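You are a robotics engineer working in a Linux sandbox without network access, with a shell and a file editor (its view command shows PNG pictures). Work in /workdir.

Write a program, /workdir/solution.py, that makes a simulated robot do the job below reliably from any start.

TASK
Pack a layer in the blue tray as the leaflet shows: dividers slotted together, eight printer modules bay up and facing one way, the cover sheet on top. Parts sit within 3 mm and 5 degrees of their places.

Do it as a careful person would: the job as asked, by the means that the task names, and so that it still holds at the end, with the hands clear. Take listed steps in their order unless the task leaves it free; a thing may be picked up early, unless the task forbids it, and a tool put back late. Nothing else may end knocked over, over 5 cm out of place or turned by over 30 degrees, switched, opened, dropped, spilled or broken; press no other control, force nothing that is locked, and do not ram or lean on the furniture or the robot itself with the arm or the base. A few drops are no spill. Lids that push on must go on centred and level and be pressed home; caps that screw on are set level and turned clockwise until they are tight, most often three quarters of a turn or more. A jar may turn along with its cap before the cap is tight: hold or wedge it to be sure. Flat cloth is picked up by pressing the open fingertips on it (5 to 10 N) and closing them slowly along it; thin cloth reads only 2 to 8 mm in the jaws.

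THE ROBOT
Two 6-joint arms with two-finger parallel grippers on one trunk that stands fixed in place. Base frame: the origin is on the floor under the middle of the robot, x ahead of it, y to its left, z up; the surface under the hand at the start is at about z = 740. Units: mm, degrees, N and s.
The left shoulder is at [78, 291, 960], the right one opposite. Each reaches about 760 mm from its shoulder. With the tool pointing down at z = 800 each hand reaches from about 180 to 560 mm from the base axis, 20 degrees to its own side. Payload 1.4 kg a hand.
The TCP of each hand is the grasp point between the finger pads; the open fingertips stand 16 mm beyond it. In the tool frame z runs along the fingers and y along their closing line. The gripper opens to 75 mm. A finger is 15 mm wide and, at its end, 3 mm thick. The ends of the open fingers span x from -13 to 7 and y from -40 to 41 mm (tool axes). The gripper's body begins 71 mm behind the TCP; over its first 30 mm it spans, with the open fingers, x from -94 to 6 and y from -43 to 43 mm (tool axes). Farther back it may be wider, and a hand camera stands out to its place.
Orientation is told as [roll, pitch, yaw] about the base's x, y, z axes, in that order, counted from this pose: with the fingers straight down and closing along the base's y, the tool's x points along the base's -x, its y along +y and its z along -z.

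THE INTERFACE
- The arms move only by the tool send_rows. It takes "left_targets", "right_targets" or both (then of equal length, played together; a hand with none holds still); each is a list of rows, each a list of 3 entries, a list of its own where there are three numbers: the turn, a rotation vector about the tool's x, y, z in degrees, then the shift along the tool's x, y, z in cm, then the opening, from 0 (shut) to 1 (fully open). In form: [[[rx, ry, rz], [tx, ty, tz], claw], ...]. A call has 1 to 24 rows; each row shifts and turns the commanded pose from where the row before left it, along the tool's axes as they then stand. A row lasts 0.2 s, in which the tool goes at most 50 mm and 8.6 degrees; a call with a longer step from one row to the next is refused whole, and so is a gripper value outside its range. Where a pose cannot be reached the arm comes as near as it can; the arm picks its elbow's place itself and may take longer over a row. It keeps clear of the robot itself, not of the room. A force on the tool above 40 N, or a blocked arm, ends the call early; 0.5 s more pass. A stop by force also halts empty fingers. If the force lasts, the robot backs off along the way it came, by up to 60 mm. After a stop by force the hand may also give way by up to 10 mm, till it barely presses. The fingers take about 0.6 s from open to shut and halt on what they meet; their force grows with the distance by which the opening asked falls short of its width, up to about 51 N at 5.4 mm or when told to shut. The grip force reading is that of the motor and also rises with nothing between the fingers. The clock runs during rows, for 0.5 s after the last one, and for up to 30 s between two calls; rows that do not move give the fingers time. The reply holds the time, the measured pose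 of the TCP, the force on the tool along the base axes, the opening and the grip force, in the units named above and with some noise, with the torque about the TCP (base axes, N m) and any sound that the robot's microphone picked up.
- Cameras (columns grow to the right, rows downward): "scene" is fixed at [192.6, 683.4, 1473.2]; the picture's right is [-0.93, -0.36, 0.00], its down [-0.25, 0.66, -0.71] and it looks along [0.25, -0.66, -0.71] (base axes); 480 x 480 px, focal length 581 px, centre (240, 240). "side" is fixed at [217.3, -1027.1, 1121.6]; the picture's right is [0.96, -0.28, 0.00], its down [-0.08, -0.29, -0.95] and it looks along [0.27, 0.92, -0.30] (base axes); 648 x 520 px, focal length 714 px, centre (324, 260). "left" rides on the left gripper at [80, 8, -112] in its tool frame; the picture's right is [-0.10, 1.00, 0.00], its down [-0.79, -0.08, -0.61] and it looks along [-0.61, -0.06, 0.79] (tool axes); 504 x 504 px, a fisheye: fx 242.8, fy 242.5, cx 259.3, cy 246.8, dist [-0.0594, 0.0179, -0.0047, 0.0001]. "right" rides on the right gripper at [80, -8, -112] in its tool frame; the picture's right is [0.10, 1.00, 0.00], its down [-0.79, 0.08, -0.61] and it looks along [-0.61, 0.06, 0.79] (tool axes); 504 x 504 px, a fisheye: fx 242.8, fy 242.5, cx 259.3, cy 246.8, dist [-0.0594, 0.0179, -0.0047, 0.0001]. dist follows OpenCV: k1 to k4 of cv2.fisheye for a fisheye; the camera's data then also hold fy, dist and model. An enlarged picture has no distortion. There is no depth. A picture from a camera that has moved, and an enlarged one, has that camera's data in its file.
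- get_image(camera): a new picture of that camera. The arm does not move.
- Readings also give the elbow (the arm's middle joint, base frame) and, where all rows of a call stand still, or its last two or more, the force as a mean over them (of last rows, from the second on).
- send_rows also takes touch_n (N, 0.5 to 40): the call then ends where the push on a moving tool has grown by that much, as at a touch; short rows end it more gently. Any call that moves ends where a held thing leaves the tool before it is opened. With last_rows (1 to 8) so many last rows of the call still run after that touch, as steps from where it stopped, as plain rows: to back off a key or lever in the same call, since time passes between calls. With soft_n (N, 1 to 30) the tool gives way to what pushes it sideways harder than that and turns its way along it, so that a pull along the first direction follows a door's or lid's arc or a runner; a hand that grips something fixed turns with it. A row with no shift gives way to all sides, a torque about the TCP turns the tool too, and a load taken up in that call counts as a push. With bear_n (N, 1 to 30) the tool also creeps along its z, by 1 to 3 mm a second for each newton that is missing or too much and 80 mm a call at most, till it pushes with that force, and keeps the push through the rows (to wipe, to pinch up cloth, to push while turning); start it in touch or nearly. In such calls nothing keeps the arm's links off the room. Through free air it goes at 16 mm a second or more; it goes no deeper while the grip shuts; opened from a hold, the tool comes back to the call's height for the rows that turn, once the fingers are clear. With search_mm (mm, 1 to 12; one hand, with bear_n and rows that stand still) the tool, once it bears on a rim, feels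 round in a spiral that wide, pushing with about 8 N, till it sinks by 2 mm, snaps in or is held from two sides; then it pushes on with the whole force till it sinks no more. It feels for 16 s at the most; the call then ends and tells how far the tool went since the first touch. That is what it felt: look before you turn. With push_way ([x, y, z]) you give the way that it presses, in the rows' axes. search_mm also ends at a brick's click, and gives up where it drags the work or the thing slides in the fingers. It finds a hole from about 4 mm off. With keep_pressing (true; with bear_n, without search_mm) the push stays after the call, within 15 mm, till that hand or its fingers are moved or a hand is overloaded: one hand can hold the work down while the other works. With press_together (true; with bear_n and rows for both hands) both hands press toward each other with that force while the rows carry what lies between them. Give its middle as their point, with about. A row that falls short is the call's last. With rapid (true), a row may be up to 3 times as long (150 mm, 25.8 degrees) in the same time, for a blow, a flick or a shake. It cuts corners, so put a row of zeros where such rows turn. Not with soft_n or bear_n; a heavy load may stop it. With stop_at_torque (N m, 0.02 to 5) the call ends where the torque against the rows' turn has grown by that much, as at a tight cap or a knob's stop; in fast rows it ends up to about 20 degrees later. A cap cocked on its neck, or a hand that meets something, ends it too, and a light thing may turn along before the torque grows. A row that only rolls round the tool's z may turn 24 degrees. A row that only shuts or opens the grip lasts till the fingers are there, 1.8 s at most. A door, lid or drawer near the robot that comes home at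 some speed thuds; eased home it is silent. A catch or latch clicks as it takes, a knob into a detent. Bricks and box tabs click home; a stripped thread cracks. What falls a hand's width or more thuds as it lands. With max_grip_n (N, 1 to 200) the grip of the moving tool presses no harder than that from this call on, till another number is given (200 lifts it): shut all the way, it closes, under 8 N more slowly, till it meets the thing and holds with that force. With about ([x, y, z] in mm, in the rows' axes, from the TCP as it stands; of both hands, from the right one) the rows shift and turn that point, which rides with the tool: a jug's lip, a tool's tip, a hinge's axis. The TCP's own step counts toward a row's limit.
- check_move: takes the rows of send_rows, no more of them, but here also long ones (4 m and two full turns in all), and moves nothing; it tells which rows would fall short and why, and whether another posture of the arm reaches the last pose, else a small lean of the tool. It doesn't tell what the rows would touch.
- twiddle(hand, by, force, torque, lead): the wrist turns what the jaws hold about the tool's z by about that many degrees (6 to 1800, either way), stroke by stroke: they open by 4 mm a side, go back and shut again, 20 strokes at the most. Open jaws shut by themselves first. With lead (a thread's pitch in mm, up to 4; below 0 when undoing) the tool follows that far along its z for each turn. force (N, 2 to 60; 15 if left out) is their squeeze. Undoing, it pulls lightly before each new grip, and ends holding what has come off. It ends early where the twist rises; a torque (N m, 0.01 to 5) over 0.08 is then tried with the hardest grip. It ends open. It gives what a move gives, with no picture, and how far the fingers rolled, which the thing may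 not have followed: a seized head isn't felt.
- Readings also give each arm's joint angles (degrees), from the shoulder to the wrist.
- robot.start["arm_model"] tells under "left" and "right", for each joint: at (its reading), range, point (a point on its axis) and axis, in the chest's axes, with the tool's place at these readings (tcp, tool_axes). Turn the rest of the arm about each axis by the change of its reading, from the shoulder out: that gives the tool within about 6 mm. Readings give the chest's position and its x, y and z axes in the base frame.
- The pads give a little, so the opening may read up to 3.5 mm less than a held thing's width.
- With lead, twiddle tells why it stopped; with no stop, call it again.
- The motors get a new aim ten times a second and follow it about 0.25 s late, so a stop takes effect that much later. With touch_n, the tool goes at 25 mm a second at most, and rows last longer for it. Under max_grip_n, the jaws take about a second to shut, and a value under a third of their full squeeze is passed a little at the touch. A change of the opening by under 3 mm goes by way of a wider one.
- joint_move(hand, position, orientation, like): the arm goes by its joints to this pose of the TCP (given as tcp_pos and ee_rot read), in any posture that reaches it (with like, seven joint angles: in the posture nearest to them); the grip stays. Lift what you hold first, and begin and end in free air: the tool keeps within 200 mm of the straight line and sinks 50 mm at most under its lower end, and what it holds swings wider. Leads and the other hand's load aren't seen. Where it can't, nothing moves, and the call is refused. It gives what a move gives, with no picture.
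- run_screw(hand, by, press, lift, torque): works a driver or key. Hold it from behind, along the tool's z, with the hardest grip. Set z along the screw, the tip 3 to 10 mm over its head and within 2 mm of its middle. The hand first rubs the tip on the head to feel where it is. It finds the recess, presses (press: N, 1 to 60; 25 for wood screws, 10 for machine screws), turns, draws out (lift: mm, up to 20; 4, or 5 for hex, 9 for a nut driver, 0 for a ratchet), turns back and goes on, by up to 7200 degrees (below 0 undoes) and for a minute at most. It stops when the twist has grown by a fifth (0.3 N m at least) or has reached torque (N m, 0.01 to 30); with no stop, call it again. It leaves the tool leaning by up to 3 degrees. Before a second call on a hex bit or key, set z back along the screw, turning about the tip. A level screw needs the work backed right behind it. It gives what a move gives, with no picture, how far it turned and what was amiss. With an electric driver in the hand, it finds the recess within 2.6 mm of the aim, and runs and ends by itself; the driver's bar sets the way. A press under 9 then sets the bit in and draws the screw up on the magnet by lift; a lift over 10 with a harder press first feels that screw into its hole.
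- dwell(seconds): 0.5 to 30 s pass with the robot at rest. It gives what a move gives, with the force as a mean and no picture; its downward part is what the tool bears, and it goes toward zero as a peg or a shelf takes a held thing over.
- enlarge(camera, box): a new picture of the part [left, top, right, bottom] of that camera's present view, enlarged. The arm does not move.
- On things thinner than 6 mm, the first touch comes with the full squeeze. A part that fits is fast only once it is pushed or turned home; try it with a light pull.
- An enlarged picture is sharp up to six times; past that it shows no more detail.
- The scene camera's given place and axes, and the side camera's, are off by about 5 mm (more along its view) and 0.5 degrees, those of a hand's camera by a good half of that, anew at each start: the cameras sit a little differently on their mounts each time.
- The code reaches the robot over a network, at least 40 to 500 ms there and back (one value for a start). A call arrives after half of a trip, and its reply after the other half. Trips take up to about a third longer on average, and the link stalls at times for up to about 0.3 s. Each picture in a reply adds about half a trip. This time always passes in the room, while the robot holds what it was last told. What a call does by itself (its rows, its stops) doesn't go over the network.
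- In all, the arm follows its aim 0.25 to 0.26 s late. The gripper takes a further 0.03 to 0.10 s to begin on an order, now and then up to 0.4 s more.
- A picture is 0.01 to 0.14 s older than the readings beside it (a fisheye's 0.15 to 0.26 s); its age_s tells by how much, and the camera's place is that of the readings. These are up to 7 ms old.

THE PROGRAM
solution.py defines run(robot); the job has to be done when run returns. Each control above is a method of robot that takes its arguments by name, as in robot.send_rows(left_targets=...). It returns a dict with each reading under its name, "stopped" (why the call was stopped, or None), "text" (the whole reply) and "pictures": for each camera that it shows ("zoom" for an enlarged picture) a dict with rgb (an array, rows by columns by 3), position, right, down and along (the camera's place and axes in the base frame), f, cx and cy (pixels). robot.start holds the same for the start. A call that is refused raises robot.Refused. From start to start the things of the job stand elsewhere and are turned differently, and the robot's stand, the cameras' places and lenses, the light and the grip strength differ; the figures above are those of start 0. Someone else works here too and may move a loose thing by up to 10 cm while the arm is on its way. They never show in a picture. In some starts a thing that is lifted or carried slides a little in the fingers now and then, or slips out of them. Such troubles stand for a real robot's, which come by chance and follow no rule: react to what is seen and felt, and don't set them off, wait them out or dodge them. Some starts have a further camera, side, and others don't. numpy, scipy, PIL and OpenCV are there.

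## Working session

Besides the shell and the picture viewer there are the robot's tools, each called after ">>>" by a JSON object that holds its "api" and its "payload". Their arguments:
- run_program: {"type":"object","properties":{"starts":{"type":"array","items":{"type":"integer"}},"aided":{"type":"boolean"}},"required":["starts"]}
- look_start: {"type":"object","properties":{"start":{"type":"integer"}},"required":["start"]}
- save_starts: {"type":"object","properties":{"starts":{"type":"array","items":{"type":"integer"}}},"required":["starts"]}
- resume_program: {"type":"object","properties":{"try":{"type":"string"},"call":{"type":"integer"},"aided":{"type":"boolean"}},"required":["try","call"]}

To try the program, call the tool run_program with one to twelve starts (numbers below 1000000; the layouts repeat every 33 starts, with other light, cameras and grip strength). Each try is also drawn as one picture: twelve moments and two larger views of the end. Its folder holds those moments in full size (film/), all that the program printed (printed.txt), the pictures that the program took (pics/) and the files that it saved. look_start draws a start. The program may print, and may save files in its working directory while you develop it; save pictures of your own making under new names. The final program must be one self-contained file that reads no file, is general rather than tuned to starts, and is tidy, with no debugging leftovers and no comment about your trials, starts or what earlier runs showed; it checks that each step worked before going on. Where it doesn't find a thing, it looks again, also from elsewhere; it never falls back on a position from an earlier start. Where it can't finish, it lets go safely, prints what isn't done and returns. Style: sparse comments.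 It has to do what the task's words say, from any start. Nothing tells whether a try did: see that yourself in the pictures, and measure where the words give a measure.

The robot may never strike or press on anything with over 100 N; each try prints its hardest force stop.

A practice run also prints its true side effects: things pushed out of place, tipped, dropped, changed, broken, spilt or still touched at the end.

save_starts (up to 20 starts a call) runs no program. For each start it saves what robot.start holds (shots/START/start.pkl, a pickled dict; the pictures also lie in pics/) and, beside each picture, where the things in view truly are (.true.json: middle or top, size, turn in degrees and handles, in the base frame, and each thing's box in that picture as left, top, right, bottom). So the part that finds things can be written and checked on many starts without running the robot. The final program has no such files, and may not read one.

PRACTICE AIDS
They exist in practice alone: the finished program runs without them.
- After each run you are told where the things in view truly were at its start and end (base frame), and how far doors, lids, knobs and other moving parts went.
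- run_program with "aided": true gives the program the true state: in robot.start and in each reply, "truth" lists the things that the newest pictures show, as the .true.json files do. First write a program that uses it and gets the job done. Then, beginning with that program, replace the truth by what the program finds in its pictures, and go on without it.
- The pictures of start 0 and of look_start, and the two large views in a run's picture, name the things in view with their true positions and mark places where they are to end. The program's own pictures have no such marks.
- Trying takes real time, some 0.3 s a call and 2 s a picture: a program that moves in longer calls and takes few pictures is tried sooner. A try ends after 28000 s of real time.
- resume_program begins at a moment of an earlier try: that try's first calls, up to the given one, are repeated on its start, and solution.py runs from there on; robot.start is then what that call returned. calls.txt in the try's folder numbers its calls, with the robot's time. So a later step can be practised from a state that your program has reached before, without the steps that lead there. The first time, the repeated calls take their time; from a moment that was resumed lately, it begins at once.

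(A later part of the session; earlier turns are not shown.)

```bash
cd /workdir && cat dev/eyes.py dev/arm.py
```

```text
from find import *  # dev

HAND_SIGMA = (1.5, 1.5, 2.0, 0.4, 0.4, 0.3)
WATCHER_SIGMA = (6, 6, 6, 1.5, 1.5, 1.5)
WIDE, NEAR, FINE = (20, 14, 9, 5, 3, 1.8, 1.2), (8, 5, 3, 1.8, 1.2), (3, 1.8, 1.2, 1.2)
TIPS = frame([0, 0, 16])


def flat(shift, yaw):
    """The sigma of a thing that may only slide on the table."""
    return shift, shift, 0, 0, 0, yaw


def facing(T, like):
    """T, turned by half a turn if that brings its y axis nearer to a direction."""
    return T @ frame(R=rz(180 * (T[:2, 1] @ like[:2] < 0)))


def pinch(tip, yaw=0.0, tilt=0.0, lean=0.0):
    """The tool frame that puts the fingertips at a point."""
    return pointing(tip, yaw, tilt, lean) @ inv(TIPS)


def comfort(arm, *poses):
    """How far the arm stays from its limits at these tool poses; below zero out of reach."""
    room = 90.0
    for T in poses:
        q = arm.joints(T)
        if q is None:
            return -1.0
        room = min(room, margin(q), (q[2] - Q_LOW[2]) / 3, stand_gap(arm.side, fk(arm.side, q)))
    return room


class Scene:
    """The arms, and what is known of the things on the table."""

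    def __init__(self, robot):
        self.robot = robot
        self.left, self.right = self.arms = Arm(robot, "left"), Arm(robot, "right")
        self.left.partner, self.right.partner = self.right, self.left
        self.things = []
        self.tray = None

    def study(self, views, free, radii=NEAR, tag=""):
        """Fits the free bodies (body: sigma) to the views; these may be hands, whose local correction then follows."""
        parts = [b for arm in self.arms for b in [arm.hand] + arm.fingers]
        measured = [b for b in free if b not in parts]
        measured += [b for b in self.things if b.on in measured and b not in free and b.shape in (LONG, SHORT)]
        bodies = self.things + parts + [b for b in measured if b not in self.things]
        before = {b: b.pose.copy() for b in free}  # dev
        fit(views, bodies, measured, {b: np.array(sigma, float) for b, sigma in free.items()}, radii)
        for arm in self.arms:
            arm.settle()
        n = keep(tag, views, bodies, before, {b: np.array(s, float) for b, s in free.items()}, measured, radii, q=[a.q for a in self.arms], width=[a.width for a in self.arms])  # dev
        note(f"look {n} {tag}", *[f"\n      {NAMES[id(b.shape)]} {b.shares}/{b.seen} moved {untwist(inv(before[b]) @ b.pose)} sd {b.spread}" for b in free])  # dev

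    def choose(self, views, body, guesses, free, radii, least, enough=0.0, tag=""):
        """Fits from guesses of a body's pose, and keeps the best result if it scores at least so much."""
        before = {b: b.pose for b in free}
        best = least, before
        for guess in guesses:
            for b in free:
                b.pose = guess if b is body else before[b]
            self.study(views, free, radii, tag)
            if body.score > best[0] and body.seen > 25:
                best = body.score, {b: b.pose for b in free}
                if body.score > enough:
                    break
        for b, pose in best[1].items():
            b.pose = pose
        for arm in self.arms:
            arm.settle()
        return best[1] is not before

    def search(self, arm, view, shape, top, centre, reach, count=1):
        return locate(view, arm.riders, shape, top, centre, reach, count)

    def relocate(self, arm, body, top, sigma=HAND_SIGMA, least=0.48):
        """Finds a thing that stands level where it was, or near there, in a new picture; tells whether it did."""
        view = arm.picture()

        def guesses():
            yield body.pose
            for _, T in self.search(arm, view, body.shape, top, body.pose[:2, 3], 150, 2):
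                yield facing(T, body.pose[:2, 1])
        return self.choose([view], body, guesses(), {body: flat(10, 3), arm.hand: sigma}, WIDE, least, 0.65, "find")

    def look_for(self, arm, body, top, name):
        for shift, azimuth, distance, elevation in ((0, None, 300, 70), (70, 150, 380, 60), (-70, 210, 380, 60)):
            self.vantage(arm, body.pose[:3, 3] + [0, shift, 0], distance, elevation, azimuth)
            if self.relocate(arm, body, top, least=0.55):
                return
        raise Trouble(f"the {name} was not found")

    def vantage(self, arm, target, distance, elevation, azimuth=None, beside=False):
        """Brings the camera to look at a point, as nearly from the given side as the arm allows."""
        if azimuth is None:
            away = root(arm.side) - target
            azimuth = math.degrees(math.atan2(away[1], away[0]))
        options = itertools.product((0, -30, 40, 80, 130, 200), (0, -8, 8, -16, 16, -30), (0, -10, 10, -20, 20, -35, 35, -50, 50))
        weights = np.array([0.08, 1, 1] if beside else [0.25, 1, 0.5])
        for dd, de, da in sorted(options, key=lambda o: np.linalg.norm(o * weights)):
            eye = target + rz(azimuth + da) @ ry(-elevation - de) @ [distance + dd, 0, 0]
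            T = pointing(eye, azimuth + da + 180, 66 - elevation - de) @ frame(-arm.camera.pose[:3, 3])
            q = arm.joints(T, 7)
            if q is not None and arm.lowest(T) > CLEAR and not (beside and arm.gap([q]) < ARMS_APART + 25):
                note("vantage", arm.side, distance + dd, elevation + de, azimuth + da)  # dev
                return arm.travel(T, not beside)
        raise Trouble(f"the {arm.side} arm finds no place to look from")

    def sight_fingers(self, arm):
        """Finds where the camera sits relative to the fingers."""
        arm.picture()
        view = arm.picture(apply(arm.pose, box((-6, 6), (-44, 44), (-15, 16))))
        fit([view], arm.fingers, arm.fingers, {arm.camera: np.array([3, 3, 3, 0.3, 0.3, 0.3])}, (6, 4, 2.5, 1.5, 0.8, 0.6))
        note("fingers", arm.side, untwist(inv(MOUNTS[arm.side]) @ arm.camera.pose), [f.shares for f in arm.fingers])  # dev

    def viewpoints(self, arm, count):
        """Widely different tool poses from which the arm sees the tray."""
        rng, options = np.random.default_rng(1), []
        x, y = self.tray.pose[:2, 3]
        corners = apply(self.tray.pose, box((-165, 0, 165), (-71, 71), (22,)))
        for _ in range(4000):
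            place = [rng.uniform(250, x), y + rng.uniform(-200, 420), rng.uniform(850, 950)]
            T = pointing(place, rng.uniform(-130, 130), rng.uniform(-5, 35), rng.uniform(-25, 25))
            q = ik(arm.side, T)
            if margin(q) > 10 and abs(q[0]) < 62 and stand_gap(arm.side, T) > 25:
                X = apply(inv(T @ arm.camera.pose), corners)
                uv = arm.lens.project(X)
                clear = arm.lens.inside(uv, 25) & (uv[:, 1] < 240) & (np.linalg.norm(X, axis=1) < 530)
                if clear.sum() >= 5:
                    options.append(q)
        chosen, scale = [arm.q], np.array([1.5, 1, 1, 1, 1, 0.35])
        while options and len(chosen) <= count:
            gaps = [min(np.linalg.norm((q - c) * scale) for c in chosen) for q in options]
            chosen.append(options.pop(int(np.argmax(gaps))))
        tour = [chosen.pop(0)]
        while chosen:
            tour.append(chosen.pop(int(np.argmin([np.abs(q - tour[-1]).max() for q in chosen]))))
        return [fk(arm.side, q) for q in tour[1:]]

    def sight_tray(self, arm, centre, reach):
        """The empty tray as the arm sees it from where it stands; None if unseen."""
        view = arm.picture()
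        merit, T = self.search(arm, view, TRAY, TABLE + 22, centre, reach)[0]
        tray = Body(TRAY, facing(T, [1, 0]))
        self.study([view], {tray: (20, 20, 15, 4, 4, 5)}, WIDE, "tray")
        return tray if merit > 0.5 and tray.score > 0.52 and tray.seen > 100 else None

    def calibrate_arms(self):
        """Finds the tray, and fits both arms' models to its looks from many postures."""
        sightings = []
        for arm in self.arms:
            arm.sync()
        for arm, first in ((self.right, pointing([370, -190, 960], 0, 25)), (self.left, pointing([380, 120, 960], -40, 20))):
            arm.partner.park(False)
            arm.travel(first)
            self.sight_fingers(arm)
            for shift in ((0, 0), (60, 70), (0, -90), (-40, 90)):
                if self.tray is None:
                    arm.travel(frame([*shift, 0]) @ first)
                    self.tray = self.sight_tray(arm, (500, -180), 270)
            if self.tray is None:
                raise Trouble("the tray was not found")
            self.tray.pose = level(self.tray.pose, TABLE)
            for T in self.viewpoints(arm, 7):
                arm.travel(T)
                tray = self.sight_tray(arm, self.tray.pose[:2, 3], 130)
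                if tray:
                    sightings.append((arm, arm.q, arm.play, inv(arm.pose) @ tray.pose, tray.cov))
                    misses = calibrate(sightings, self.arms, self.tray)
                    arm.correct(np.eye(4))
            note("calibrated", arm.side, misses, "\n", arm.model, self.tray.pose[:3, 3], yaw_of(self.tray.pose))  # dev
        self.things.append(self.tray)
from shapes import *  # dev

MOUNTS = {"right": frame([80.1, -7.85, -111.0], turn([-30.58, -27.72, 81.08])),
          "left": frame([80.07, 7.82, -110.46], turn([-28.46, -31.36, 91.75]))}
OPENING = 75.0
CLEAR, ARMS_APART = TABLE + 55, 165.0
HULL = np.vstack([box((-7, 6), (-41, 41), (16,)), box((-50, 6), (-52, 52), (-32,)), box((-96, 8), (-50, 50), (-66, -170)),
                  box((72, 100), (-22, 22), (-134, -106))])
# Per joint, in degrees: its dead band, its least sure step, and the scatter of a step.
FRICTION = np.array([0.36, 0.92, 0.47, 0.66, 0.64, 0.5])
LEAST_STEP = np.array([0.05, 0.1, 0.3, 0.3, 0.05, 0.05])
SCATTER = np.array([0.06, 0.14, 0.18, 0.18, 0.07, 0.07])
# Arm model: joint offsets, sag per N m, backlash, and a twist of the tool.
MODEL_MEAN = np.r_[np.zeros(6), 0, 0.05, 0.05, 0.35, 0, 0, 0.12, 0, 0, 0.04, 0.12, 0.05, np.zeros(6)]
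MODEL_SIGMA = np.r_[1, 1.5, 1.5, 1.5, 1.5, 1.5, 1e-3, 0.04, 0.04, 0.3, 0.4, 1e-3, 0.04, 1e-3, 1e-3, 0.04, 0.05, 0.03,
                    0.7, 0.7, 0.7, 0.3, 0.3, 0.3]


class Trouble(Exception):
    """A step did not work."""


def overreach(step):
    """How far past its dead band a joint is aimed when it moves by a step: it creeps a little before that."""
    step = np.clip(step, 0.02, 50)
    return step + 0.15 * np.log(-np.expm1(-step / 0.15))


def gauge(spot, tolerance, slant=(0, 0)):
    """Turns a twist of the tool into errors at a spot, in tolerances; a shift along the slant counts as height."""
    shear = np.eye(6)
    shear[:2, 2] = np.negative(slant)
    return shear @ adjoint(inv(spot)) / np.array(tolerance, float)[:, None]


def gravity_torque(side, q):
    shoulder, elbow, joint4, wrist, T = chain(side, q)
    masses = np.array([1.47, 0.98, 0.47, 0.4, 0.65])
    centres = np.array([(shoulder + elbow) / 2, (elbow + joint4) / 2, wrist, wrist, apply(T, [-38, 0, -90])])
    axes = jacobian(side, q)[3:].T
    torque = np.zeros(6)
    for j, point in enumerate((shoulder, elbow, joint4, wrist)):
        lever = masses[j:] @ (centres[j:] - point)
        torque[j + 1] = 9.81e-3 * (lever[0] * axes[j + 1, 1] - lever[1] * axes[j + 1, 0])
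    return torque


class Arm:
    """One arm, driven in joint space with its friction and its calibration allowed for."""

    def __init__(self, robot, side):
        self.robot, self.side = robot, side
        self.model, self.drift = MODEL_MEAN.copy(), np.eye(4)
        self.play, self.bias, self.friction = np.zeros(6), np.zeros(6), FRICTION.copy()
        self.q = read_joints(side, robot.start)
        self.aim, self.claw, self.synced = self.q.copy(), 1.0, False
        self.hand = Body(PALM, np.eye(4))
        self.camera = Body(None, MOUNTS[side], self.hand)
        self.fingers = [Body(FINGERS[s], np.eye(4), self.hand) for s in (-1, 1)]
        self.lens = View(robot.start["pictures"][side], self.camera)
        self.held = self.taken_at = self.partner = None
        self.take(robot.start)

    @property
    def pose(self):
        return self.hand.pose

    @property
    def riders(self):
        return [self.hand] + self.fingers + ([self.held] if self.held else [])

    def take(self, reply):
        q = read_joints(self.side, reply)
        self.play = np.clip(self.play + (q - self.q) / 0.13, -1, 1)
        self.q, self.width = q, float(reply[self.side + "_width"])
        self.reply = reply  # dev
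        for s, finger in zip((-1, 1), self.fingers):
            finger.pose = frame([0, s * self.width / 2, 0])
        self.correct(self.drift)

    def correct(self, drift):
        """Sets the local correction between the arm's model and where the camera finds the hand."""
        self.drift = drift
        self.hand.pose = drift @ self.tool(self.q, self.play)

    def settle(self):
        """Keeps the hand where a fit has put it."""
        self.drift = self.pose @ inv(self.tool(self.q, self.play))

    def slack(self, q, play):
        """The true joint angles less the read ones are this matrix times the model."""
        torque = gravity_torque(self.side, q)
        flank = np.clip(play - torque / 0.08, -1, 1)
        return np.hstack([np.eye(6), np.diag(torque), -np.diag(flank), np.zeros((6, 6))])

    def tool(self, q, play):
        return fk(self.side, q + self.slack(q, play) @ self.model) @ twist(self.model[18:])

    def joints(self, T, room=0.0):
        """The joint readings at which the tool is at T; None where it is out of reach."""
        true = ik(self.side, inv(self.drift) @ T @ inv(twist(self.model[18:])))
        if true is None:
            return None
        play = np.clip(self.play + (true - self.q - self.slack(self.q, self.play) @ self.model) / 0.3, -1, 1)
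        q = true - self.slack(true, play) @ self.model
        return q if margin(q) > room and stand_gap(self.side, fk(self.side, q)) > 3 + room else None

    def gap(self, path):
        other = skeleton(self.partner.side, self.partner.q)
        return min(apart(skeleton(self.side, q), other) for q in path)

    def lowest(self, T):
        points = HULL if self.held is None else np.vstack([HULL, apply(self.held.pose, self.held.shape.bounds)])
        return float((points @ T[2, :3]).min() + T[2, 3])

    def sync(self):
        """Makes the commanded pose known, by commanding the present one."""
        T = fk(self.side, self.q)
        angles = Rotation.from_matrix(T[:3, :3] @ DOWN).as_euler("xyz", degrees=True)
        self.aim = self.q.copy()
        self.take(self.robot.joint_move(hand=self.side, position=T[:3, 3].tolist(), orientation=angles.tolist()))
        self.synced = True

    def send(self, aims, give=9.0):
        """Plays joint aims as rows; raises Trouble if the arm is stopped, or a joint falls short by more than give."""
        rows, last = [], self.aim
        for q in aims:
            for parts in range(1, 40):
                frames = [fk(self.side, last + (q - last) * i / parts) for i in range(parts + 1)]
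                steps = [untwist(inv(a) @ b) for a, b in zip(frames, frames[1:])]
                if all(np.linalg.norm(s[:3]) < 49 and np.linalg.norm(s[3:]) < 8.5 for s in steps):
                    break
            rows += [[s[3:].tolist(), (s[:3] / 10).tolist(), self.claw] for s in steps]
            last = q
        self.aim = last.copy()
        for i in range(0, len(rows), 24):
            reply = self.robot.send_rows(**{self.side + "_targets": rows[i:i + 24]})
            self.take(reply)
            if reply["stopped"]:
                note("STOPPED", reply["text"])  # dev
                self.aim, self.synced = self.q.copy(), False
                raise Trouble(f"the {self.side} arm was stopped: {reply['stopped']}")
        if np.abs(self.q - self.aim).max() > give:
            note("FAR", self.q - self.aim, reply["text"])  # dev
            self.synced = False
            raise Trouble(f"the {self.side} arm fell short")

    def follow(self, path, free=True):
        """Leads each joint along the path by its friction; at rest the aims sit amid the dead bands."""
        aims, start, last, way, run = [], self.q, self.q, np.zeros(6), np.zeros(6)
        for q in path:
            step, lead = q - last, self.friction.copy()
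            lead[1] *= 0.25 + gravity_torque(self.side, q)[1] / 11
            heading = np.where(np.abs(step) > 0.04, np.sign(step), way)
            run, way = np.where(heading == way, run, 0) + step * heading, heading
            if not aims and np.abs(step).max() < 3:
                aims.append(last + self.bias + 0.7 * lead * way)
            aims.append(q + self.bias + way * (lead + overreach(run) - np.clip(run, 0.02, 50)))
            last = q
        self.send(aims + [aims[-1], last + self.bias], 4.5 if free else 9.0)
        self.play = np.where(run > 0.3, way, self.play)
        self.correct(self.drift)
        trace(self.side, len(path), free, start, last, self.q, way, self.bias, self.friction)  # dev
        if free:
            run = np.minimum(run, 5)
            short = np.clip(overreach(run) - overreach(run + (self.q - last) * way), -0.6, 0.6) * np.abs(way)
            creep = (self.q - start) * (way == 0)
            creep = np.clip(creep - np.clip(creep, -0.06, 0.06), -0.3, 0.3)
            self.bias = np.clip(self.bias + 0.33 * short * way - 1.2 * creep, -0.9, 0.9)
            self.friction = np.clip(self.friction + 0.15 * short - 0.3 * np.abs(creep), 0.5 * FRICTION, 1.7 * FRICTION)

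    def line(self, *goals, step=12.0, free=True):
        """Moves the tool along straight lines."""
        path, last = [], self.pose
        for T in goals:
            d = untwist(inv(last) @ T)
            n = math.ceil(max(np.linalg.norm(d[:3]) / step, np.linalg.norm(d[3:]) / min(7, step / 2), 1e-6))
            path += [self.joints(between(last, T, (i + 1) / n)) for i in range(n)]
            last = T
        if any(q is None for q in path):
            raise Trouble(f"a place is out of the {self.side} arm's reach")
        self.follow(path, free)

    def response(self):
        """The tool's twist per degree of each joint."""
        return np.kron(np.eye(2), self.pose[:3, :3].T) @ jacobian(self.side, self.q)

    def step(self, step, free=True):
        play = np.where(step == 0, self.play, np.sign(step))
        self.follow([self.q + step + (self.slack(self.q, self.play) - self.slack(self.q, play)) @ self.model], free)

    def nudge(self, miss, scale, free=True):
        """A small move that makes up what is missing on a gauge, by those joints whose stick and slip matters least."""
        J, best = scale @ self.response(), (np.inf, None)
        for used in itertools.product((False, True), repeat=6):
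            used = np.array(used)
            A, step = J[:, used], np.zeros(6)
            step[used] = np.linalg.solve(A.T @ A + 0.05 * np.eye(used.sum()), A.T @ miss)
            step = np.where(used, np.sign(step) * np.maximum(np.abs(step), LEAST_STEP), 0)
            cost = ((miss - J @ step) ** 2).sum() + ((A * SCATTER[used]) ** 2).sum()
            if used.any() and cost < best[0]:
                best = cost, step
        before, q = self.pose, self.q  # dev
        self.step(best[1], free)
        note("      nudge", best[1], "did", self.q - q, "miss", miss, "->", miss - scale @ untwist(inv(before) @ self.pose))  # dev

    def trim(self, T, scale, tries=5, free=True):
        """Brings the tool to T, within the tolerances of a gauge."""
        for _ in range(tries):
            miss = untwist(inv(self.pose) @ T)
            if np.abs(scale @ miss).max() < 1:
                return
            if np.linalg.norm(miss) > 9:
                self.line(T, free=free)
            else:
                self.nudge(scale @ miss, scale, free)

    def above(self, T, least=40.0):
        """The pose from which the tool comes down to T: clear of all that stands on the table."""
        rise = max(least, CLEAR - self.lowest(T))
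        return frame([*(-0.4 * rise * T[:2, 2]), rise]) @ T

    def rise(self):
        rise = CLEAR - self.lowest(self.pose)
        while rise > 3:
            for outward in (0, -0.5, 0.5, -1.5):
                T = frame(rz(self.q[0]) @ [outward * rise, 0, rise]) @ self.pose
                if self.joints(T, 1) is not None:
                    return self.line(T, free=False)
            rise -= 5

    def route(self, goal):
        """Even steps in joint space to a goal, arched where they would sink."""
        floor = min(self.lowest(self.pose), self.lowest(self.drift @ self.tool(goal, self.play)), CLEAR + 20) - 3
        n, arch = math.ceil(max(np.abs(goal - self.q).max() / 7, 1e-6)), 0
        while True:
            path = [self.q + (goal - self.q) * s - [0, arch * math.sin(math.pi * s), 0, 0, 0, 0]
                    for s in np.linspace(0, 1, n + 1)]
            poses = [self.drift @ self.tool(q, self.play) for q in path]
            steps = [untwist(inv(a) @ b) for a, b in zip(poses, poses[1:])]
            if any(np.linalg.norm(s[:3]) > 40 or np.linalg.norm(s[3:]) > 7.5 for s in steps):
                n += 1
            elif min(map(self.lowest, poses)) < floor and arch < 30:
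                arch += 2
            else:
                return path[1:]

    def travel(self, T, insist=True):
        """Rises clear of the table and goes to the tool pose T, round the stand, with the other arm out of the way."""
        self.rise()
        if not self.synced:
            self.sync()
        if np.linalg.norm(T[:3, 3] - self.pose[:3, 3]) > 120:
            self.correct(np.eye(4))
        goal = self.joints(T)
        if goal is None:
            raise Trouble(f"a place is out of the {self.side} arm's reach")
        path = self.route(goal)
        if insist and self.gap(path) < ARMS_APART:
            self.partner.park(False)
        if min(stand_gap(self.side, fk(self.side, q)) for q in path) < 2:
            note("detour")  # dev
            self.follow(self.route(np.r_[(self.q[0] + goal[0]) / 2, 25, 85, 70, 0, (self.q[5] + goal[5]) / 2]))
            path = self.route(goal)
        self.follow(path)

    def park(self, insist=True):
        sign = 1 if self.side == "left" else -1
        T = pointing([300, 450 * sign, 970], 25 * sign)
        if np.linalg.norm(self.pose[:3, 3] - T[:3, 3]) > 30:
            self.travel(T, insist)

    def jaws(self, width):
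        self.claw = float(np.clip(width / OPENING, 0, 1))
        self.send([self.aim])

    def grasp(self, body, pose):
        """Notes that a body now rides in the fingers at a pose."""
        body.pose, body.on = pose, self.hand
        self.held, self.taken_at = body, self.pose

    def release(self, width, onto=None):
        self.follow([self.q], free=False)
        self.held.put_on(onto)
        self.held = None
        self.jaws(width)

    def picture(self, points=None, pad=0.05):
        """The hand camera's whole view, or its enlarged part that holds the points (base frame)."""
        if points is None:
            self.lens = View(self.robot.get_image(camera=self.side)["pictures"][self.side], self.camera)
            return self.lens
        X = apply(inv(self.camera.world), points)
        slopes = np.clip(X[:, :2] / np.maximum(X[:, 2:], 1), -1.3, 1.3)
        middle, half = (slopes.min(0) + slopes.max(0)) / 2, max(np.ptp(slopes, axis=0).max() / 2 + pad, 0.18)
        uv = np.clip(self.lens.project(np.array([(middle[0] + s * half, middle[1], 1) for s in (-1, 0, 1)])), 6, 497)
        row = (uv[:, 1].min() + uv[:, 1].max()) / 2
        part = [round(v) for v in (uv[0, 0], row - 5, uv[2, 0], row + 5)]
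        return View(self.robot.enlarge(camera=self.side, box=part)["pictures"]["zoom"], self.camera, self.lens.mat)


def calibrate(sightings, arms, tray):
    """Fits the arm models and the tray's place to sightings (arm, joints, play, tray in the tool frame, spread)."""
    slots = {arm.side: slice(6 + 24 * i, 30 + 24 * i) for i, arm in enumerate(arms)}
    weight = 1 / np.r_[100, 100, 1e-3, 1e-3, 1e-3, 30, np.tile(MODEL_SIGMA, len(arms))] ** 2
    for step in range(8):
        H = np.diag(weight)
        g = weight * np.concatenate([np.zeros(6)] + [MODEL_MEAN - arm.model for arm in arms])
        misses = []
        for arm, q, play, seen, spread in sightings:
            T, slack = arm.tool(q, play), arm.slack(q, play)
            to_tray = adjoint(inv(seen))
            J = np.zeros((6, len(weight)))
            J[:, :6] = np.eye(6)
            moves = np.kron(np.eye(2), T[:3, :3].T) @ jacobian(arm.side, q + slack @ arm.model) @ slack
            J[:, slots[arm.side]] = -to_tray @ (moves + np.eye(6, 24, 18))
            e = untwist(inv(tray.pose) @ T @ seen)
            W = np.linalg.inv(spread + to_tray @ np.diag([0.4] * 3 + [0.03] * 3) @ to_tray.T)
            misses.append(math.sqrt(e @ W @ e / 6))
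            W /= 1 + (misses[-1] / 2) ** 2 * (step > 1)
            H += J.T @ W @ J
            g += J.T @ W @ e
        delta = np.linalg.solve(H, g)
        tray.pose = tray.pose @ twist(delta[:6])
        for arm in arms:
            arm.model += delta[slots[arm.side]]
    return np.array(misses)
```

```bash
cd /workdir && cat dev/job.py dev/find.py dev/log.py
```

```text
from modules import *  # dev

COVER_SEAT, COVER_TOP = frame([0, 0, 37]), TABLE + 38
COVER_IN_HAND = (1.0, 1.0, 1.5, 2, 2, 1)


def cover_grips():
    """Pinches of the bridge between the holes, or else of the strip between a hole and a long edge."""
    spots = [(0, 0, 90, 24, 0)] + [(x, y, 0, 64, 12) for x in (-24, 24) for y in (-44, 44)]
    grips = []
    for (x, y, yaw, width, cost), flip, tilt in itertools.product(spots, (0, 180), range(0, 36, 5)):
        tool = frame([x, y, 0], rz(yaw + flip)) @ pinch([0.11 * tilt - 2, 0, -2.8 - 0.075 * tilt], 0, tilt)
        grips.append(Grip(tool, tool, width, cost + 0.3 * abs(tilt - 20)))
    return grips


class Job(Modules):
    """The whole job: each step is tried again, after a new look, when it runs into trouble."""

    def __init__(self, robot):
        super().__init__(robot)
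        self.cover = None

    def find_cover(self):
        self.things = [b for b in self.things if b is not self.cover]
        self.cover = Body(COVER, frame([*(self.tray.pose[:2, 3] - [60, 305]), COVER_TOP - 1.5]))
        self.look_for(self.right, self.cover, COVER_TOP, "cover")
        self.things.append(self.cover)
        note("cover", versus(self.cover, "cover sheet"))  # dev

    def cover_seat(self, held):
        """The half turn of the cover on the tray that the arm does best, and its comfort there."""
        seats = [COVER_SEAT @ frame(R=rz(a)) for a in (0, 180)]
        ends = [self.tray.pose @ seat @ held for seat in seats]
        rooms = [comfort(self.right, T, self.right.above(T)) for T in ends]
        return seats[int(np.argmax(rooms))], max(rooms)

    def plan_cover(self):
        arm, best = self.right, (np.inf, None)
        for grip in cover_grips():
            T = self.cover.world @ grip.taken
            room = min(comfort(arm, T, arm.above(T)), self.cover_seat(grip.held)[1])
            cost = grip.cost + 2 * max(12 - room, 0)
            if room > 3.5 and cost < best[0]:
                best = cost, grip
        if best[1] is None:
            raise Trouble("the cover is out of reach")
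        return best[1]

    def pick_cover(self):
        arm, cover = self.right, self.cover
        cover.put_on(None)
        for attempt in range(4):
            grip, before = self.plan_cover(), cover.pose
            arm.jaws(grip.thickness + 21)
            arm.travel(arm.above(cover.pose @ grip.taken, 55))
            if not self.relocate(arm, cover, cover.pose[2, 3] + 1.5):
                self.look_for(arm, cover, cover.pose[2, 3] + 1.5, "cover")
            elif np.linalg.norm(untwist(inv(before) @ cover.pose)) < 12:
                break
        else:
            raise Trouble("the cover does not stay in view")
        arm.line(lifted(cover.pose @ grip.taken, 14))
        self.study([arm.picture()], {cover: flat(2, 0.7), arm.hand: HAND_SIGMA}, NEAR, "holes")
        T = cover.pose @ grip.taken
        arm.trim(lifted(T, 12), gauge(TIPS, (2, 2, 3, 1.5, 2, 1.5)), 3)
        arm.line(T, step=5, free=False)
        arm.trim(T, gauge(TIPS, (2, 2.5, 0.9, 1.2, 2, 1.5)), 3, free=False)
        arm.jaws(0)
        note("   gripped", arm.width, untwist(inv(T) @ arm.pose), cover.shares, versus(cover, "cover sheet"))  # dev
        if abs(arm.width - grip.thickness) > 7:
            raise Trouble("the cover was missed")
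        arm.grasp(cover, inv(arm.pose) @ cover.pose)
        arm.line(lifted(arm.pose, 15), step=5, free=False)
        if not self.choose([arm.picture()], cover, [cover.pose], {cover: (3, 3, 2, 3, 3, 3)}, NEAR, 0.55, tag="held"):
            arm.line(arm.taken_at, step=5, free=False)
            arm.release(grip.thickness + 16)
            raise Trouble("the cover does not sit in the fingers as it should")

    def watch_cover(self, seat, sigma=COVER_IN_HAND):
        """The cover's twist from its seat, as both cameras show it."""
        free = {self.tray: flat(3, 1), self.right.hand: HAND_SIGMA, self.left.hand: WATCHER_SIGMA, self.cover: sigma}
        self.study(self.both_views(self.cover), free, NEAR, "cover")
        note("   cover", untwist(inv(self.tray.pose @ seat) @ self.cover.world), self.cover.shares, self.tray.shares, in_tray("cover sheet"))  # dev
        if min(self.cover.score, self.tray.score) < 0.4:
            raise Trouble("the cover or the tray was lost from sight")
        return untwist(inv(self.tray.pose @ seat) @ self.cover.world)

    def put_cover(self):
        arm, cover = self.right, self.cover
        seat = self.cover_seat(inv(cover.pose))[0]

        def goal(height):
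            return self.tray.pose @ seat @ frame([0, 0, height]) @ inv(cover.pose)
        if abs(wrap(yaw_of(cover.world) - yaw_of(self.tray.pose @ seat))) > 30:
            arm.line(lifted(arm.pose, 35), free=False)
            middle = between(cover.world, self.tray.pose @ seat @ frame([0, 0, 50]), 0.5)
            middle[0, 3] = np.clip(middle[0, 3], 370, self.tray.pose[0, 3] - 20)
            arm.travel(middle @ inv(cover.pose))
        arm.travel(goal(45))
        self.post_watcher(self.tray.pose @ seat, 138)
        self.watch_cover(seat)
        arm.line(goal(9), step=8)
        self.watch_cover(seat)
        for attempt in range(3):
            arm.trim(goal(6), gauge(cover.pose, (0.7, 0.7, 2, 1, 0.6, 0.4)), 4)
            arm.line(goal(-1), step=3, free=False)
            miss = self.watch_cover(seat)
            if np.linalg.norm(miss[:2]) < 1.3 + 0.3 * attempt and abs(miss[5]) < 1:
                break
            if attempt < 2:
                arm.line(goal(7), step=4, free=False)
        arm.release(arm.width + 14, self.tray)
        arm.line(lifted(arm.pose, 15), step=5, free=False)
        arm.line(arm.above(arm.pose, 30), free=False)
        return seat

    def place_cover(self):
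        if self.right.held is None:
            self.left.park(False)
            self.pick_cover()
        miss = self.watch_cover(self.put_cover(), (3, 3, 1, 1, 1, 2))
        if np.linalg.norm(miss[:2]) > 2.2 or abs(miss[2]) > 3 or np.linalg.norm(miss[3:]) > 2:
            raise Trouble("the cover does not sit in its place")

    def check_cells(self):
        """Looks at every packed module once more, and puts right those that were disturbed."""
        arm = self.right
        for attempt in range(3):
            wrong = []
            for x in (82, -82):
                self.vantage(arm, apply(self.tray.pose, [x, 0, 20]), 230, 70)
                if not self.relocate(arm, self.tray, TABLE + 22):
                    self.look_for(arm, self.tray, TABLE + 22, "tray")
                wrong += [i for i, cell in enumerate(CELLS) if cell[0, 3] * x > 0 and not (i in self.packed and self.sits_well(arm, i))]
            if not wrong:
                return
            for index in wrong:
                self.fill_cell(index)

    def recover(self):
        """Frees the arms after a trouble, and looks for what has left the fingers."""
        for arm in self.arms:
            if not arm.synced:
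                arm.sync()
            lost = arm.held if arm.width < 0.7 else None
            if lost:
                arm.release(20)
                self.things.remove(lost)
            elif arm.held is None and arm.claw == 0:
                arm.jaws(arm.width + 12)
            arm.rise()
            if lost and lost.shape is MODULE:
                self.survey([lost.pose[:2, 3]])

    def persist(self, step, *args):
        for attempt in range(5):
            try:
                if attempt:
                    self.recover()
                return step(*args)
            except (Trouble, self.robot.Refused) as trouble:
                reason = str(trouble)
                note("TROUBLE", step.__name__, args, reason)  # dev
                print("[" + reason[:60] + "]", end=" ")  # dev
        raise Trouble(reason)

    def withdraw(self):
        """Puts back whatever is held where it was taken, and brings the arms clear."""
        for arm in self.arms:
            if arm.held:
                arm.travel(arm.above(arm.taken_at))
                arm.line(arm.taken_at, step=6, free=False)
                arm.release(arm.width + 14)
            arm.rise()
        for arm in self.arms:
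            arm.park(False)


def run(robot):
    robot = Spy(robot)  # dev
    job = Job(robot)  # final
    job, first = dev_begin(robot)  # dev
    steps = [("finding the tray", job.calibrate_arms), ("finding the modules", job.survey, (), 3),
             ("finding the cover", job.find_cover), ("finding the dividers", job.find_rack), ("reaching the tray", job.draw_tray)]
    steps += [(f"divider {i + 1}", job.place_divider, i) for i in range(len(SEATS))]
    steps += [(f"module {i + 1}", job.fill_cell, i) for i in range(len(CELLS))]
    steps += [("checking the modules", job.check_cells), ("the cover", job.place_cover)]
    for i, (name, *step) in enumerate(steps):
        if i < first or dev_skip(job, i): continue  # dev
        note("STEP", name); save_state(job, i)  # dev
        try:
            job.persist(*step)
        except Trouble as trouble:
            print(f"Not done ({trouble}):", ", ".join(name for name, *_ in steps[i:]))
            if i > 4 and dev_go_on(job): continue  # dev
            break
        except Exception: dev_crash()  # dev
    try:
        job.persist(job.withdraw)
    except Trouble as trouble:
        print(f"The arms could not be brought clear ({trouble}).")
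    print("t", round(_DEV["clock"]), "\nD", in_tray("divider"), "\nM", in_tray("printer"), "\nC", in_tray("cover sheet"))  # dev
from arm import *  # dev


def overhead(view, riders, centre, reach, z, cell):
    """Colour classes on a level grid at height z, and the base position of the grid's first cell."""
    steps = np.arange(-reach, reach + 1e-6, cell)
    X = np.stack(np.broadcast_arrays(centre[0] + steps[None], centre[1] + steps[:, None], z), -1)
    uv = view.pixels(X)
    hidden = np.zeros(view.rgb.shape[:2], np.uint8)
    for body in riders:
        for part in body.shape.parts:
            spots = np.concatenate([(part[:, None] * s + part[None] * (1 - s)).reshape(-1, 3) for s in (0.25, 0.5)])
            spots = np.clip(view.pixels(apply(body.world, spots)), -3000, 3000)
            cv2.fillConvexPoly(hidden, cv2.convexHull(spots.astype(np.int32)), 1)
    valid = view.inside(uv) & (view.sample(uv, cv2.dilate(hidden, np.ones((7, 7), np.uint8))) == 0)
    rgb = view.sample(uv, view.rgb) * (MAT / view.mat) + 1
    r, g, b = cv2.GaussianBlur(rgb, (0, 0), 0.6).transpose(2, 0, 1)
    blue = ramp(b / g, 1.18, 1.26) * ramp(b / r, 1.35, 1.5) * ramp(b, 40, 70)
    tan = ramp(r / b, 1.1, 1.35) * ramp(r, 45, 75) * ramp(b / g, 0.35, 0.5)
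    mat = ramp(g / r, 1.25, 1.5) * ramp(g, 30, 55) * (1 - blue)
    dark = (1 - mat) * (1 - blue) * (1 - tan) * ramp(-g, -150, -95)
    size = 2 * round(6 / cell) + 1
    ridge = cv2.morphologyEx(rgb.min(2).astype(np.float32), cv2.MORPH_TOPHAT, np.ones((size, size), np.uint8))
    white = ramp(ridge, 15, 80) * (1 - tan)
    maps = dict(blue=blue, tan=tan, mat=mat, dark=dark, white=white, seen=valid)
    return {k: (m * valid).astype(np.float32) for k, m in maps.items()}, X[0, 0]


def band(x, y, near, far):
    return [(-x, x, y + near, y + far), (-x, x, -y - far, -y - near), (x + near, x + far, -y, y), (-x - far, -x - near, -y, y)]


# How things look from above: height of the origin under the top, grid cell, step and period of yaw,
# and (colour, weight, rectangles) terms.
PATTERNS = {
    TRAY: (22, 3.0, 3, 180, [("blue", 1, [(-165, 165, -71, 71)]), ("mat", -1, [(-165, 165, -71, 71)]),
                             ("blue", -0.7, band(165, 71, 3, 30)), ("mat", 0.3, band(165, 71, 3, 30))]),
    COVER: (1.5, 3.0, 3, 180, [("tan", 1.2, [(-170, 170, -76, 76)]), ("tan", -0.8, band(170, 76, 3, 22)),
                               ("tan", -0.4, [(-33, -15, -9, 9), (15, 33, -9, 9)])]),
    LONG: (11, 2.0, 1.5, 180, [("tan", 1.2, [(-162, 162, -2.5, 2.5)]), ("tan", -1, band(162, 3, 3, 22))]),
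    SHORT: (11, 2.0, 3, 180, [("tan", 1.2, [(-68, 68, -2.5, 2.5)]), ("tan", -0.7, band(68, 3, 3, 22)),
                              ("tan", -0.6, [(-90, -74, -3, 3), (74, 90, -3, 3)])]),
    RACK: (13, 2.0, 3, 180, [("dark", 1, [(-60, 60, -56, 56)]), ("dark", -0.8, band(60, 56, 3, 16)),
                             ("tan", 0.5, [(-60, 60, y - 5, y + 5) for y in (-45, -15, 15, 45)])]),
    MODULE: (14, 1.5, 7.5, 360, [("white", 0.8, [(-28, 28, 20.5, 25.5)]), ("white", -0.5, [(-28, 28, -24, 9)]),
                                 ("dark", 0.6, [(-32, 32, -28, 11)]), ("dark", -0.3, band(36, 30, 2, 12))]),
}


def locate(view, riders, shape, top, centre, reach, count=1, apart=40.0):
    """The likeliest level poses of a shape near a place, as (merit, pose), for a given height of its top."""
    drop, cell, step, period, terms = PATTERNS[shape]
    half = math.ceil(max(math.hypot(max(-r[0], r[1]), max(-r[2], r[3])) for _, _, rects in terms for r in rects) / cell)
    maps, corner = overhead(view, riders, centre, cell * (half + round(reach / cell)), top, cell)
    gy, gx = np.mgrid[-half:half + 1, -half:half + 1] * cell
    best = angle = None
    for yaw in np.arange(0, period, step):
        c, s = math.cos(math.radians(yaw)), math.sin(math.radians(yaw))
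        x, y = c * gx + s * gy, c * gy - s * gx
        kernels = {}
        for colour, weight, rects in terms:
            mask = sum((x >= r[0]) & (x <= r[1]) & (y >= r[2]) & (y <= r[3]) for r in rects)
            kernels[colour] = kernels.get(colour, 0) + weight * mask / mask.sum()
        merit = sum(cv2.matchTemplate(maps[k], v.astype(np.float32), cv2.TM_CCORR) for k, v in kernels.items())
        if best is None:
            best, angle = merit, np.zeros_like(merit)
        angle[merit > best] = yaw
        best = np.maximum(best, merit)
    found = []
    for _ in range(count):
        j, i = np.unravel_index(best.argmax(), best.shape)
        found.append((float(best[j, i]), frame(corner + [(i + half) * cell, (j + half) * cell, -drop], rz(angle[j, i]))))
        cv2.circle(best, (int(i), int(j)), round(apart / cell), -1.0, -1)
    return found
import pickle, os, time as _time
import numpy as np, cv2
np.set_printoptions(precision=2, suppress=True, linewidth=200)
_DEV = dict(n=0, robot=None, calls=0, clock=0, t0=_time.time(), truth=None)
def note(*a):
    with open('log.txt', 'a') as f:
        print('[%d %.0f]' % (_DEV['calls'], _DEV['clock']), *[round(x, 2) if isinstance(x, float) else x for x in a], file=f)
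class Spy:
    def __init__(s, r): s._r = r; _DEV['start'] = r.start; s.start = r.start; s.Refused = r.Refused; _DEV['truth'] = r.start.get('truth')
    def __getattr__(s, k):
        f = getattr(s._r, k)
        def call(**a):
            _DEV['calls'] += 1
            r = f(**a); _DEV['clock'] = r.get('clock', _DEV['clock'])
            if r.get('truth'): _DEV['truth'] = r['truth']
            if 'sound' in r.get('text', '').lower() or 'thud' in r.get('text', '') : note('SOUND', [l for l in r['text'].splitlines() if 'sound' in l.lower() or 'thud' in l])
            return r
        return call
def keep(tag, views, bodies, before, free, measured, radii, **state):
    os.makedirs('looks', exist_ok=True); _DEV['n'] += 1
    allb = []
    for b in list(bodies) + [v.camera for v in views] + list(free):
        for c in b.lineage():
            if c not in allb: allb.append(c)
    pics = [dict(v.pic, cam=allb.index(v.camera), mat=v.mat, rgb=cv2.imencode('.jpg', np.asarray(v.pic['rgb'])[..., ::-1], [1, 98, cv2.IMWRITE_JPEG_SAMPLING_FACTOR, cv2.IMWRITE_JPEG_SAMPLING_FACTOR_444])[1]) for v in views]
    B = [dict(name=NAMES.get(id(b.shape)), pose=b.pose, before=before.get(b, b.pose), on=allb.index(b.on) if b.on else None, sigma=free.get(b), measured=b in measured, shaded=b.shaded, drawn=b in bodies) for b in allb]
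    pickle.dump(dict(tag=tag, pics=pics, bodies=B, radii=radii, truth=_DEV['truth'], call=_DEV['calls'], **state), open('looks/%03d_%s.pkl' % (_DEV['n'], tag), 'wb'))
    return _DEV['n']
def trace(*a):
    with open('moves.pkl', 'ab') as f: pickle.dump(a, f)
def truths(name): return [t for t in _DEV['truth'] or [] if name in t['name']]
def _T(t): return frame(t['centre'], rz(t['yaw']))
def versus(b, name):
    ts = truths(name)
    if not ts: return ''
    W = b.world; t = min(ts, key=lambda t: np.linalg.norm(W[:3, 3] - t['centre']))
    return 'vs truth %s yaw %.1f tilt %s' % (W[:3, 3] - t['centre'], (yaw_of(W) - t['yaw'] + 90) % 180 - 90, t['tilt'])
def in_tray(name):
    tr = truths('layer tray')
    if not tr: return ''
    T = frame(np.subtract(tr[0]['centre'], [0, 0, 11]), rz(tr[0]['yaw'] % 180 - 180))
    return ' '.join('%s/%d/%d' % (apply(inv(T), t['centre']).round(0), wrap(t['yaw'] - yaw_of(T)), t['tilt']) for t in truths(name) if np.all(np.abs(apply(inv(T), t['centre'])[:2]) < (175, 80)))
def dev_go_on(job):
    try: job.persist(job.withdraw); return True
    except Trouble: return False
_STATE = None
def save_state(job, i):
    table = []; ids = {}
    def enc(o):
        if isinstance(o, Shape): return ('@shape', NAMES[id(o)])
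        if o is job.robot: return ('@robot',)
        if isinstance(o, View): return ('@view', o.mat)
        if isinstance(o, (Body, Arm, Scene)):
            if id(o) not in ids:
                ids[id(o)] = k = len(table); table.append(None)
                table[k] = (type(o).__name__, {a: enc(v) for a, v in vars(o).items() if a != 'reply'})
            return ('@obj', ids[id(o)])
        if isinstance(o, (list, tuple)): return [enc(v) for v in o]
        if isinstance(o, dict): return {k: enc(v) for k, v in o.items()}
        return o
    enc(job); os.makedirs('states', exist_ok=True)
    import zlib
    lens = {a.side: {k: v for k, v in a.lens.pic.items() if k != 'rgb'} for a in job.arms}
    open('states/%02d_call%d.z' % (i, _DEV['calls']), 'wb').write(zlib.compress(pickle.dumps((i, table, lens))))
def load_state(robot):
    import zlib, base64
    i, table, lens = pickle.loads(zlib.decompress(base64.b64decode(_STATE)))
    objs = [object.__new__(globals()[n]) for n, _ in table]
    shapes = {v: next(o for o in list(globals().values()) + list(FINGERS.values()) if id(o) == k) for k, v in NAMES.items()}
    def dec(o):
        if isinstance(o, tuple): return shapes[o[1]] if o[0] == '@shape' else robot if o[0] == '@robot' else o[1] if o[0] == '@view' else objs[o[1]]
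        if isinstance(o, list): return [dec(v) for v in o]
        if isinstance(o, dict): return {k: dec(v) for k, v in o.items()}
        return o
    for o, (_, d) in zip(objs, table): vars(o).update({k: dec(v) for k, v in d.items()})
    for a in objs[0].arms: a.lens = View(dict(lens[a.side], rgb=np.zeros((504, 504, 3))), a.camera, a.lens)
    return objs[0], i
def dev_begin(robot):
    if _STATE: return load_state(robot)
    return Job(robot), 0
def dev_crash():
    import traceback; note(traceback.format_exc()); print('CRASH', traceback.format_exc()[-300:])
def dev_skip(job, i): return False
```

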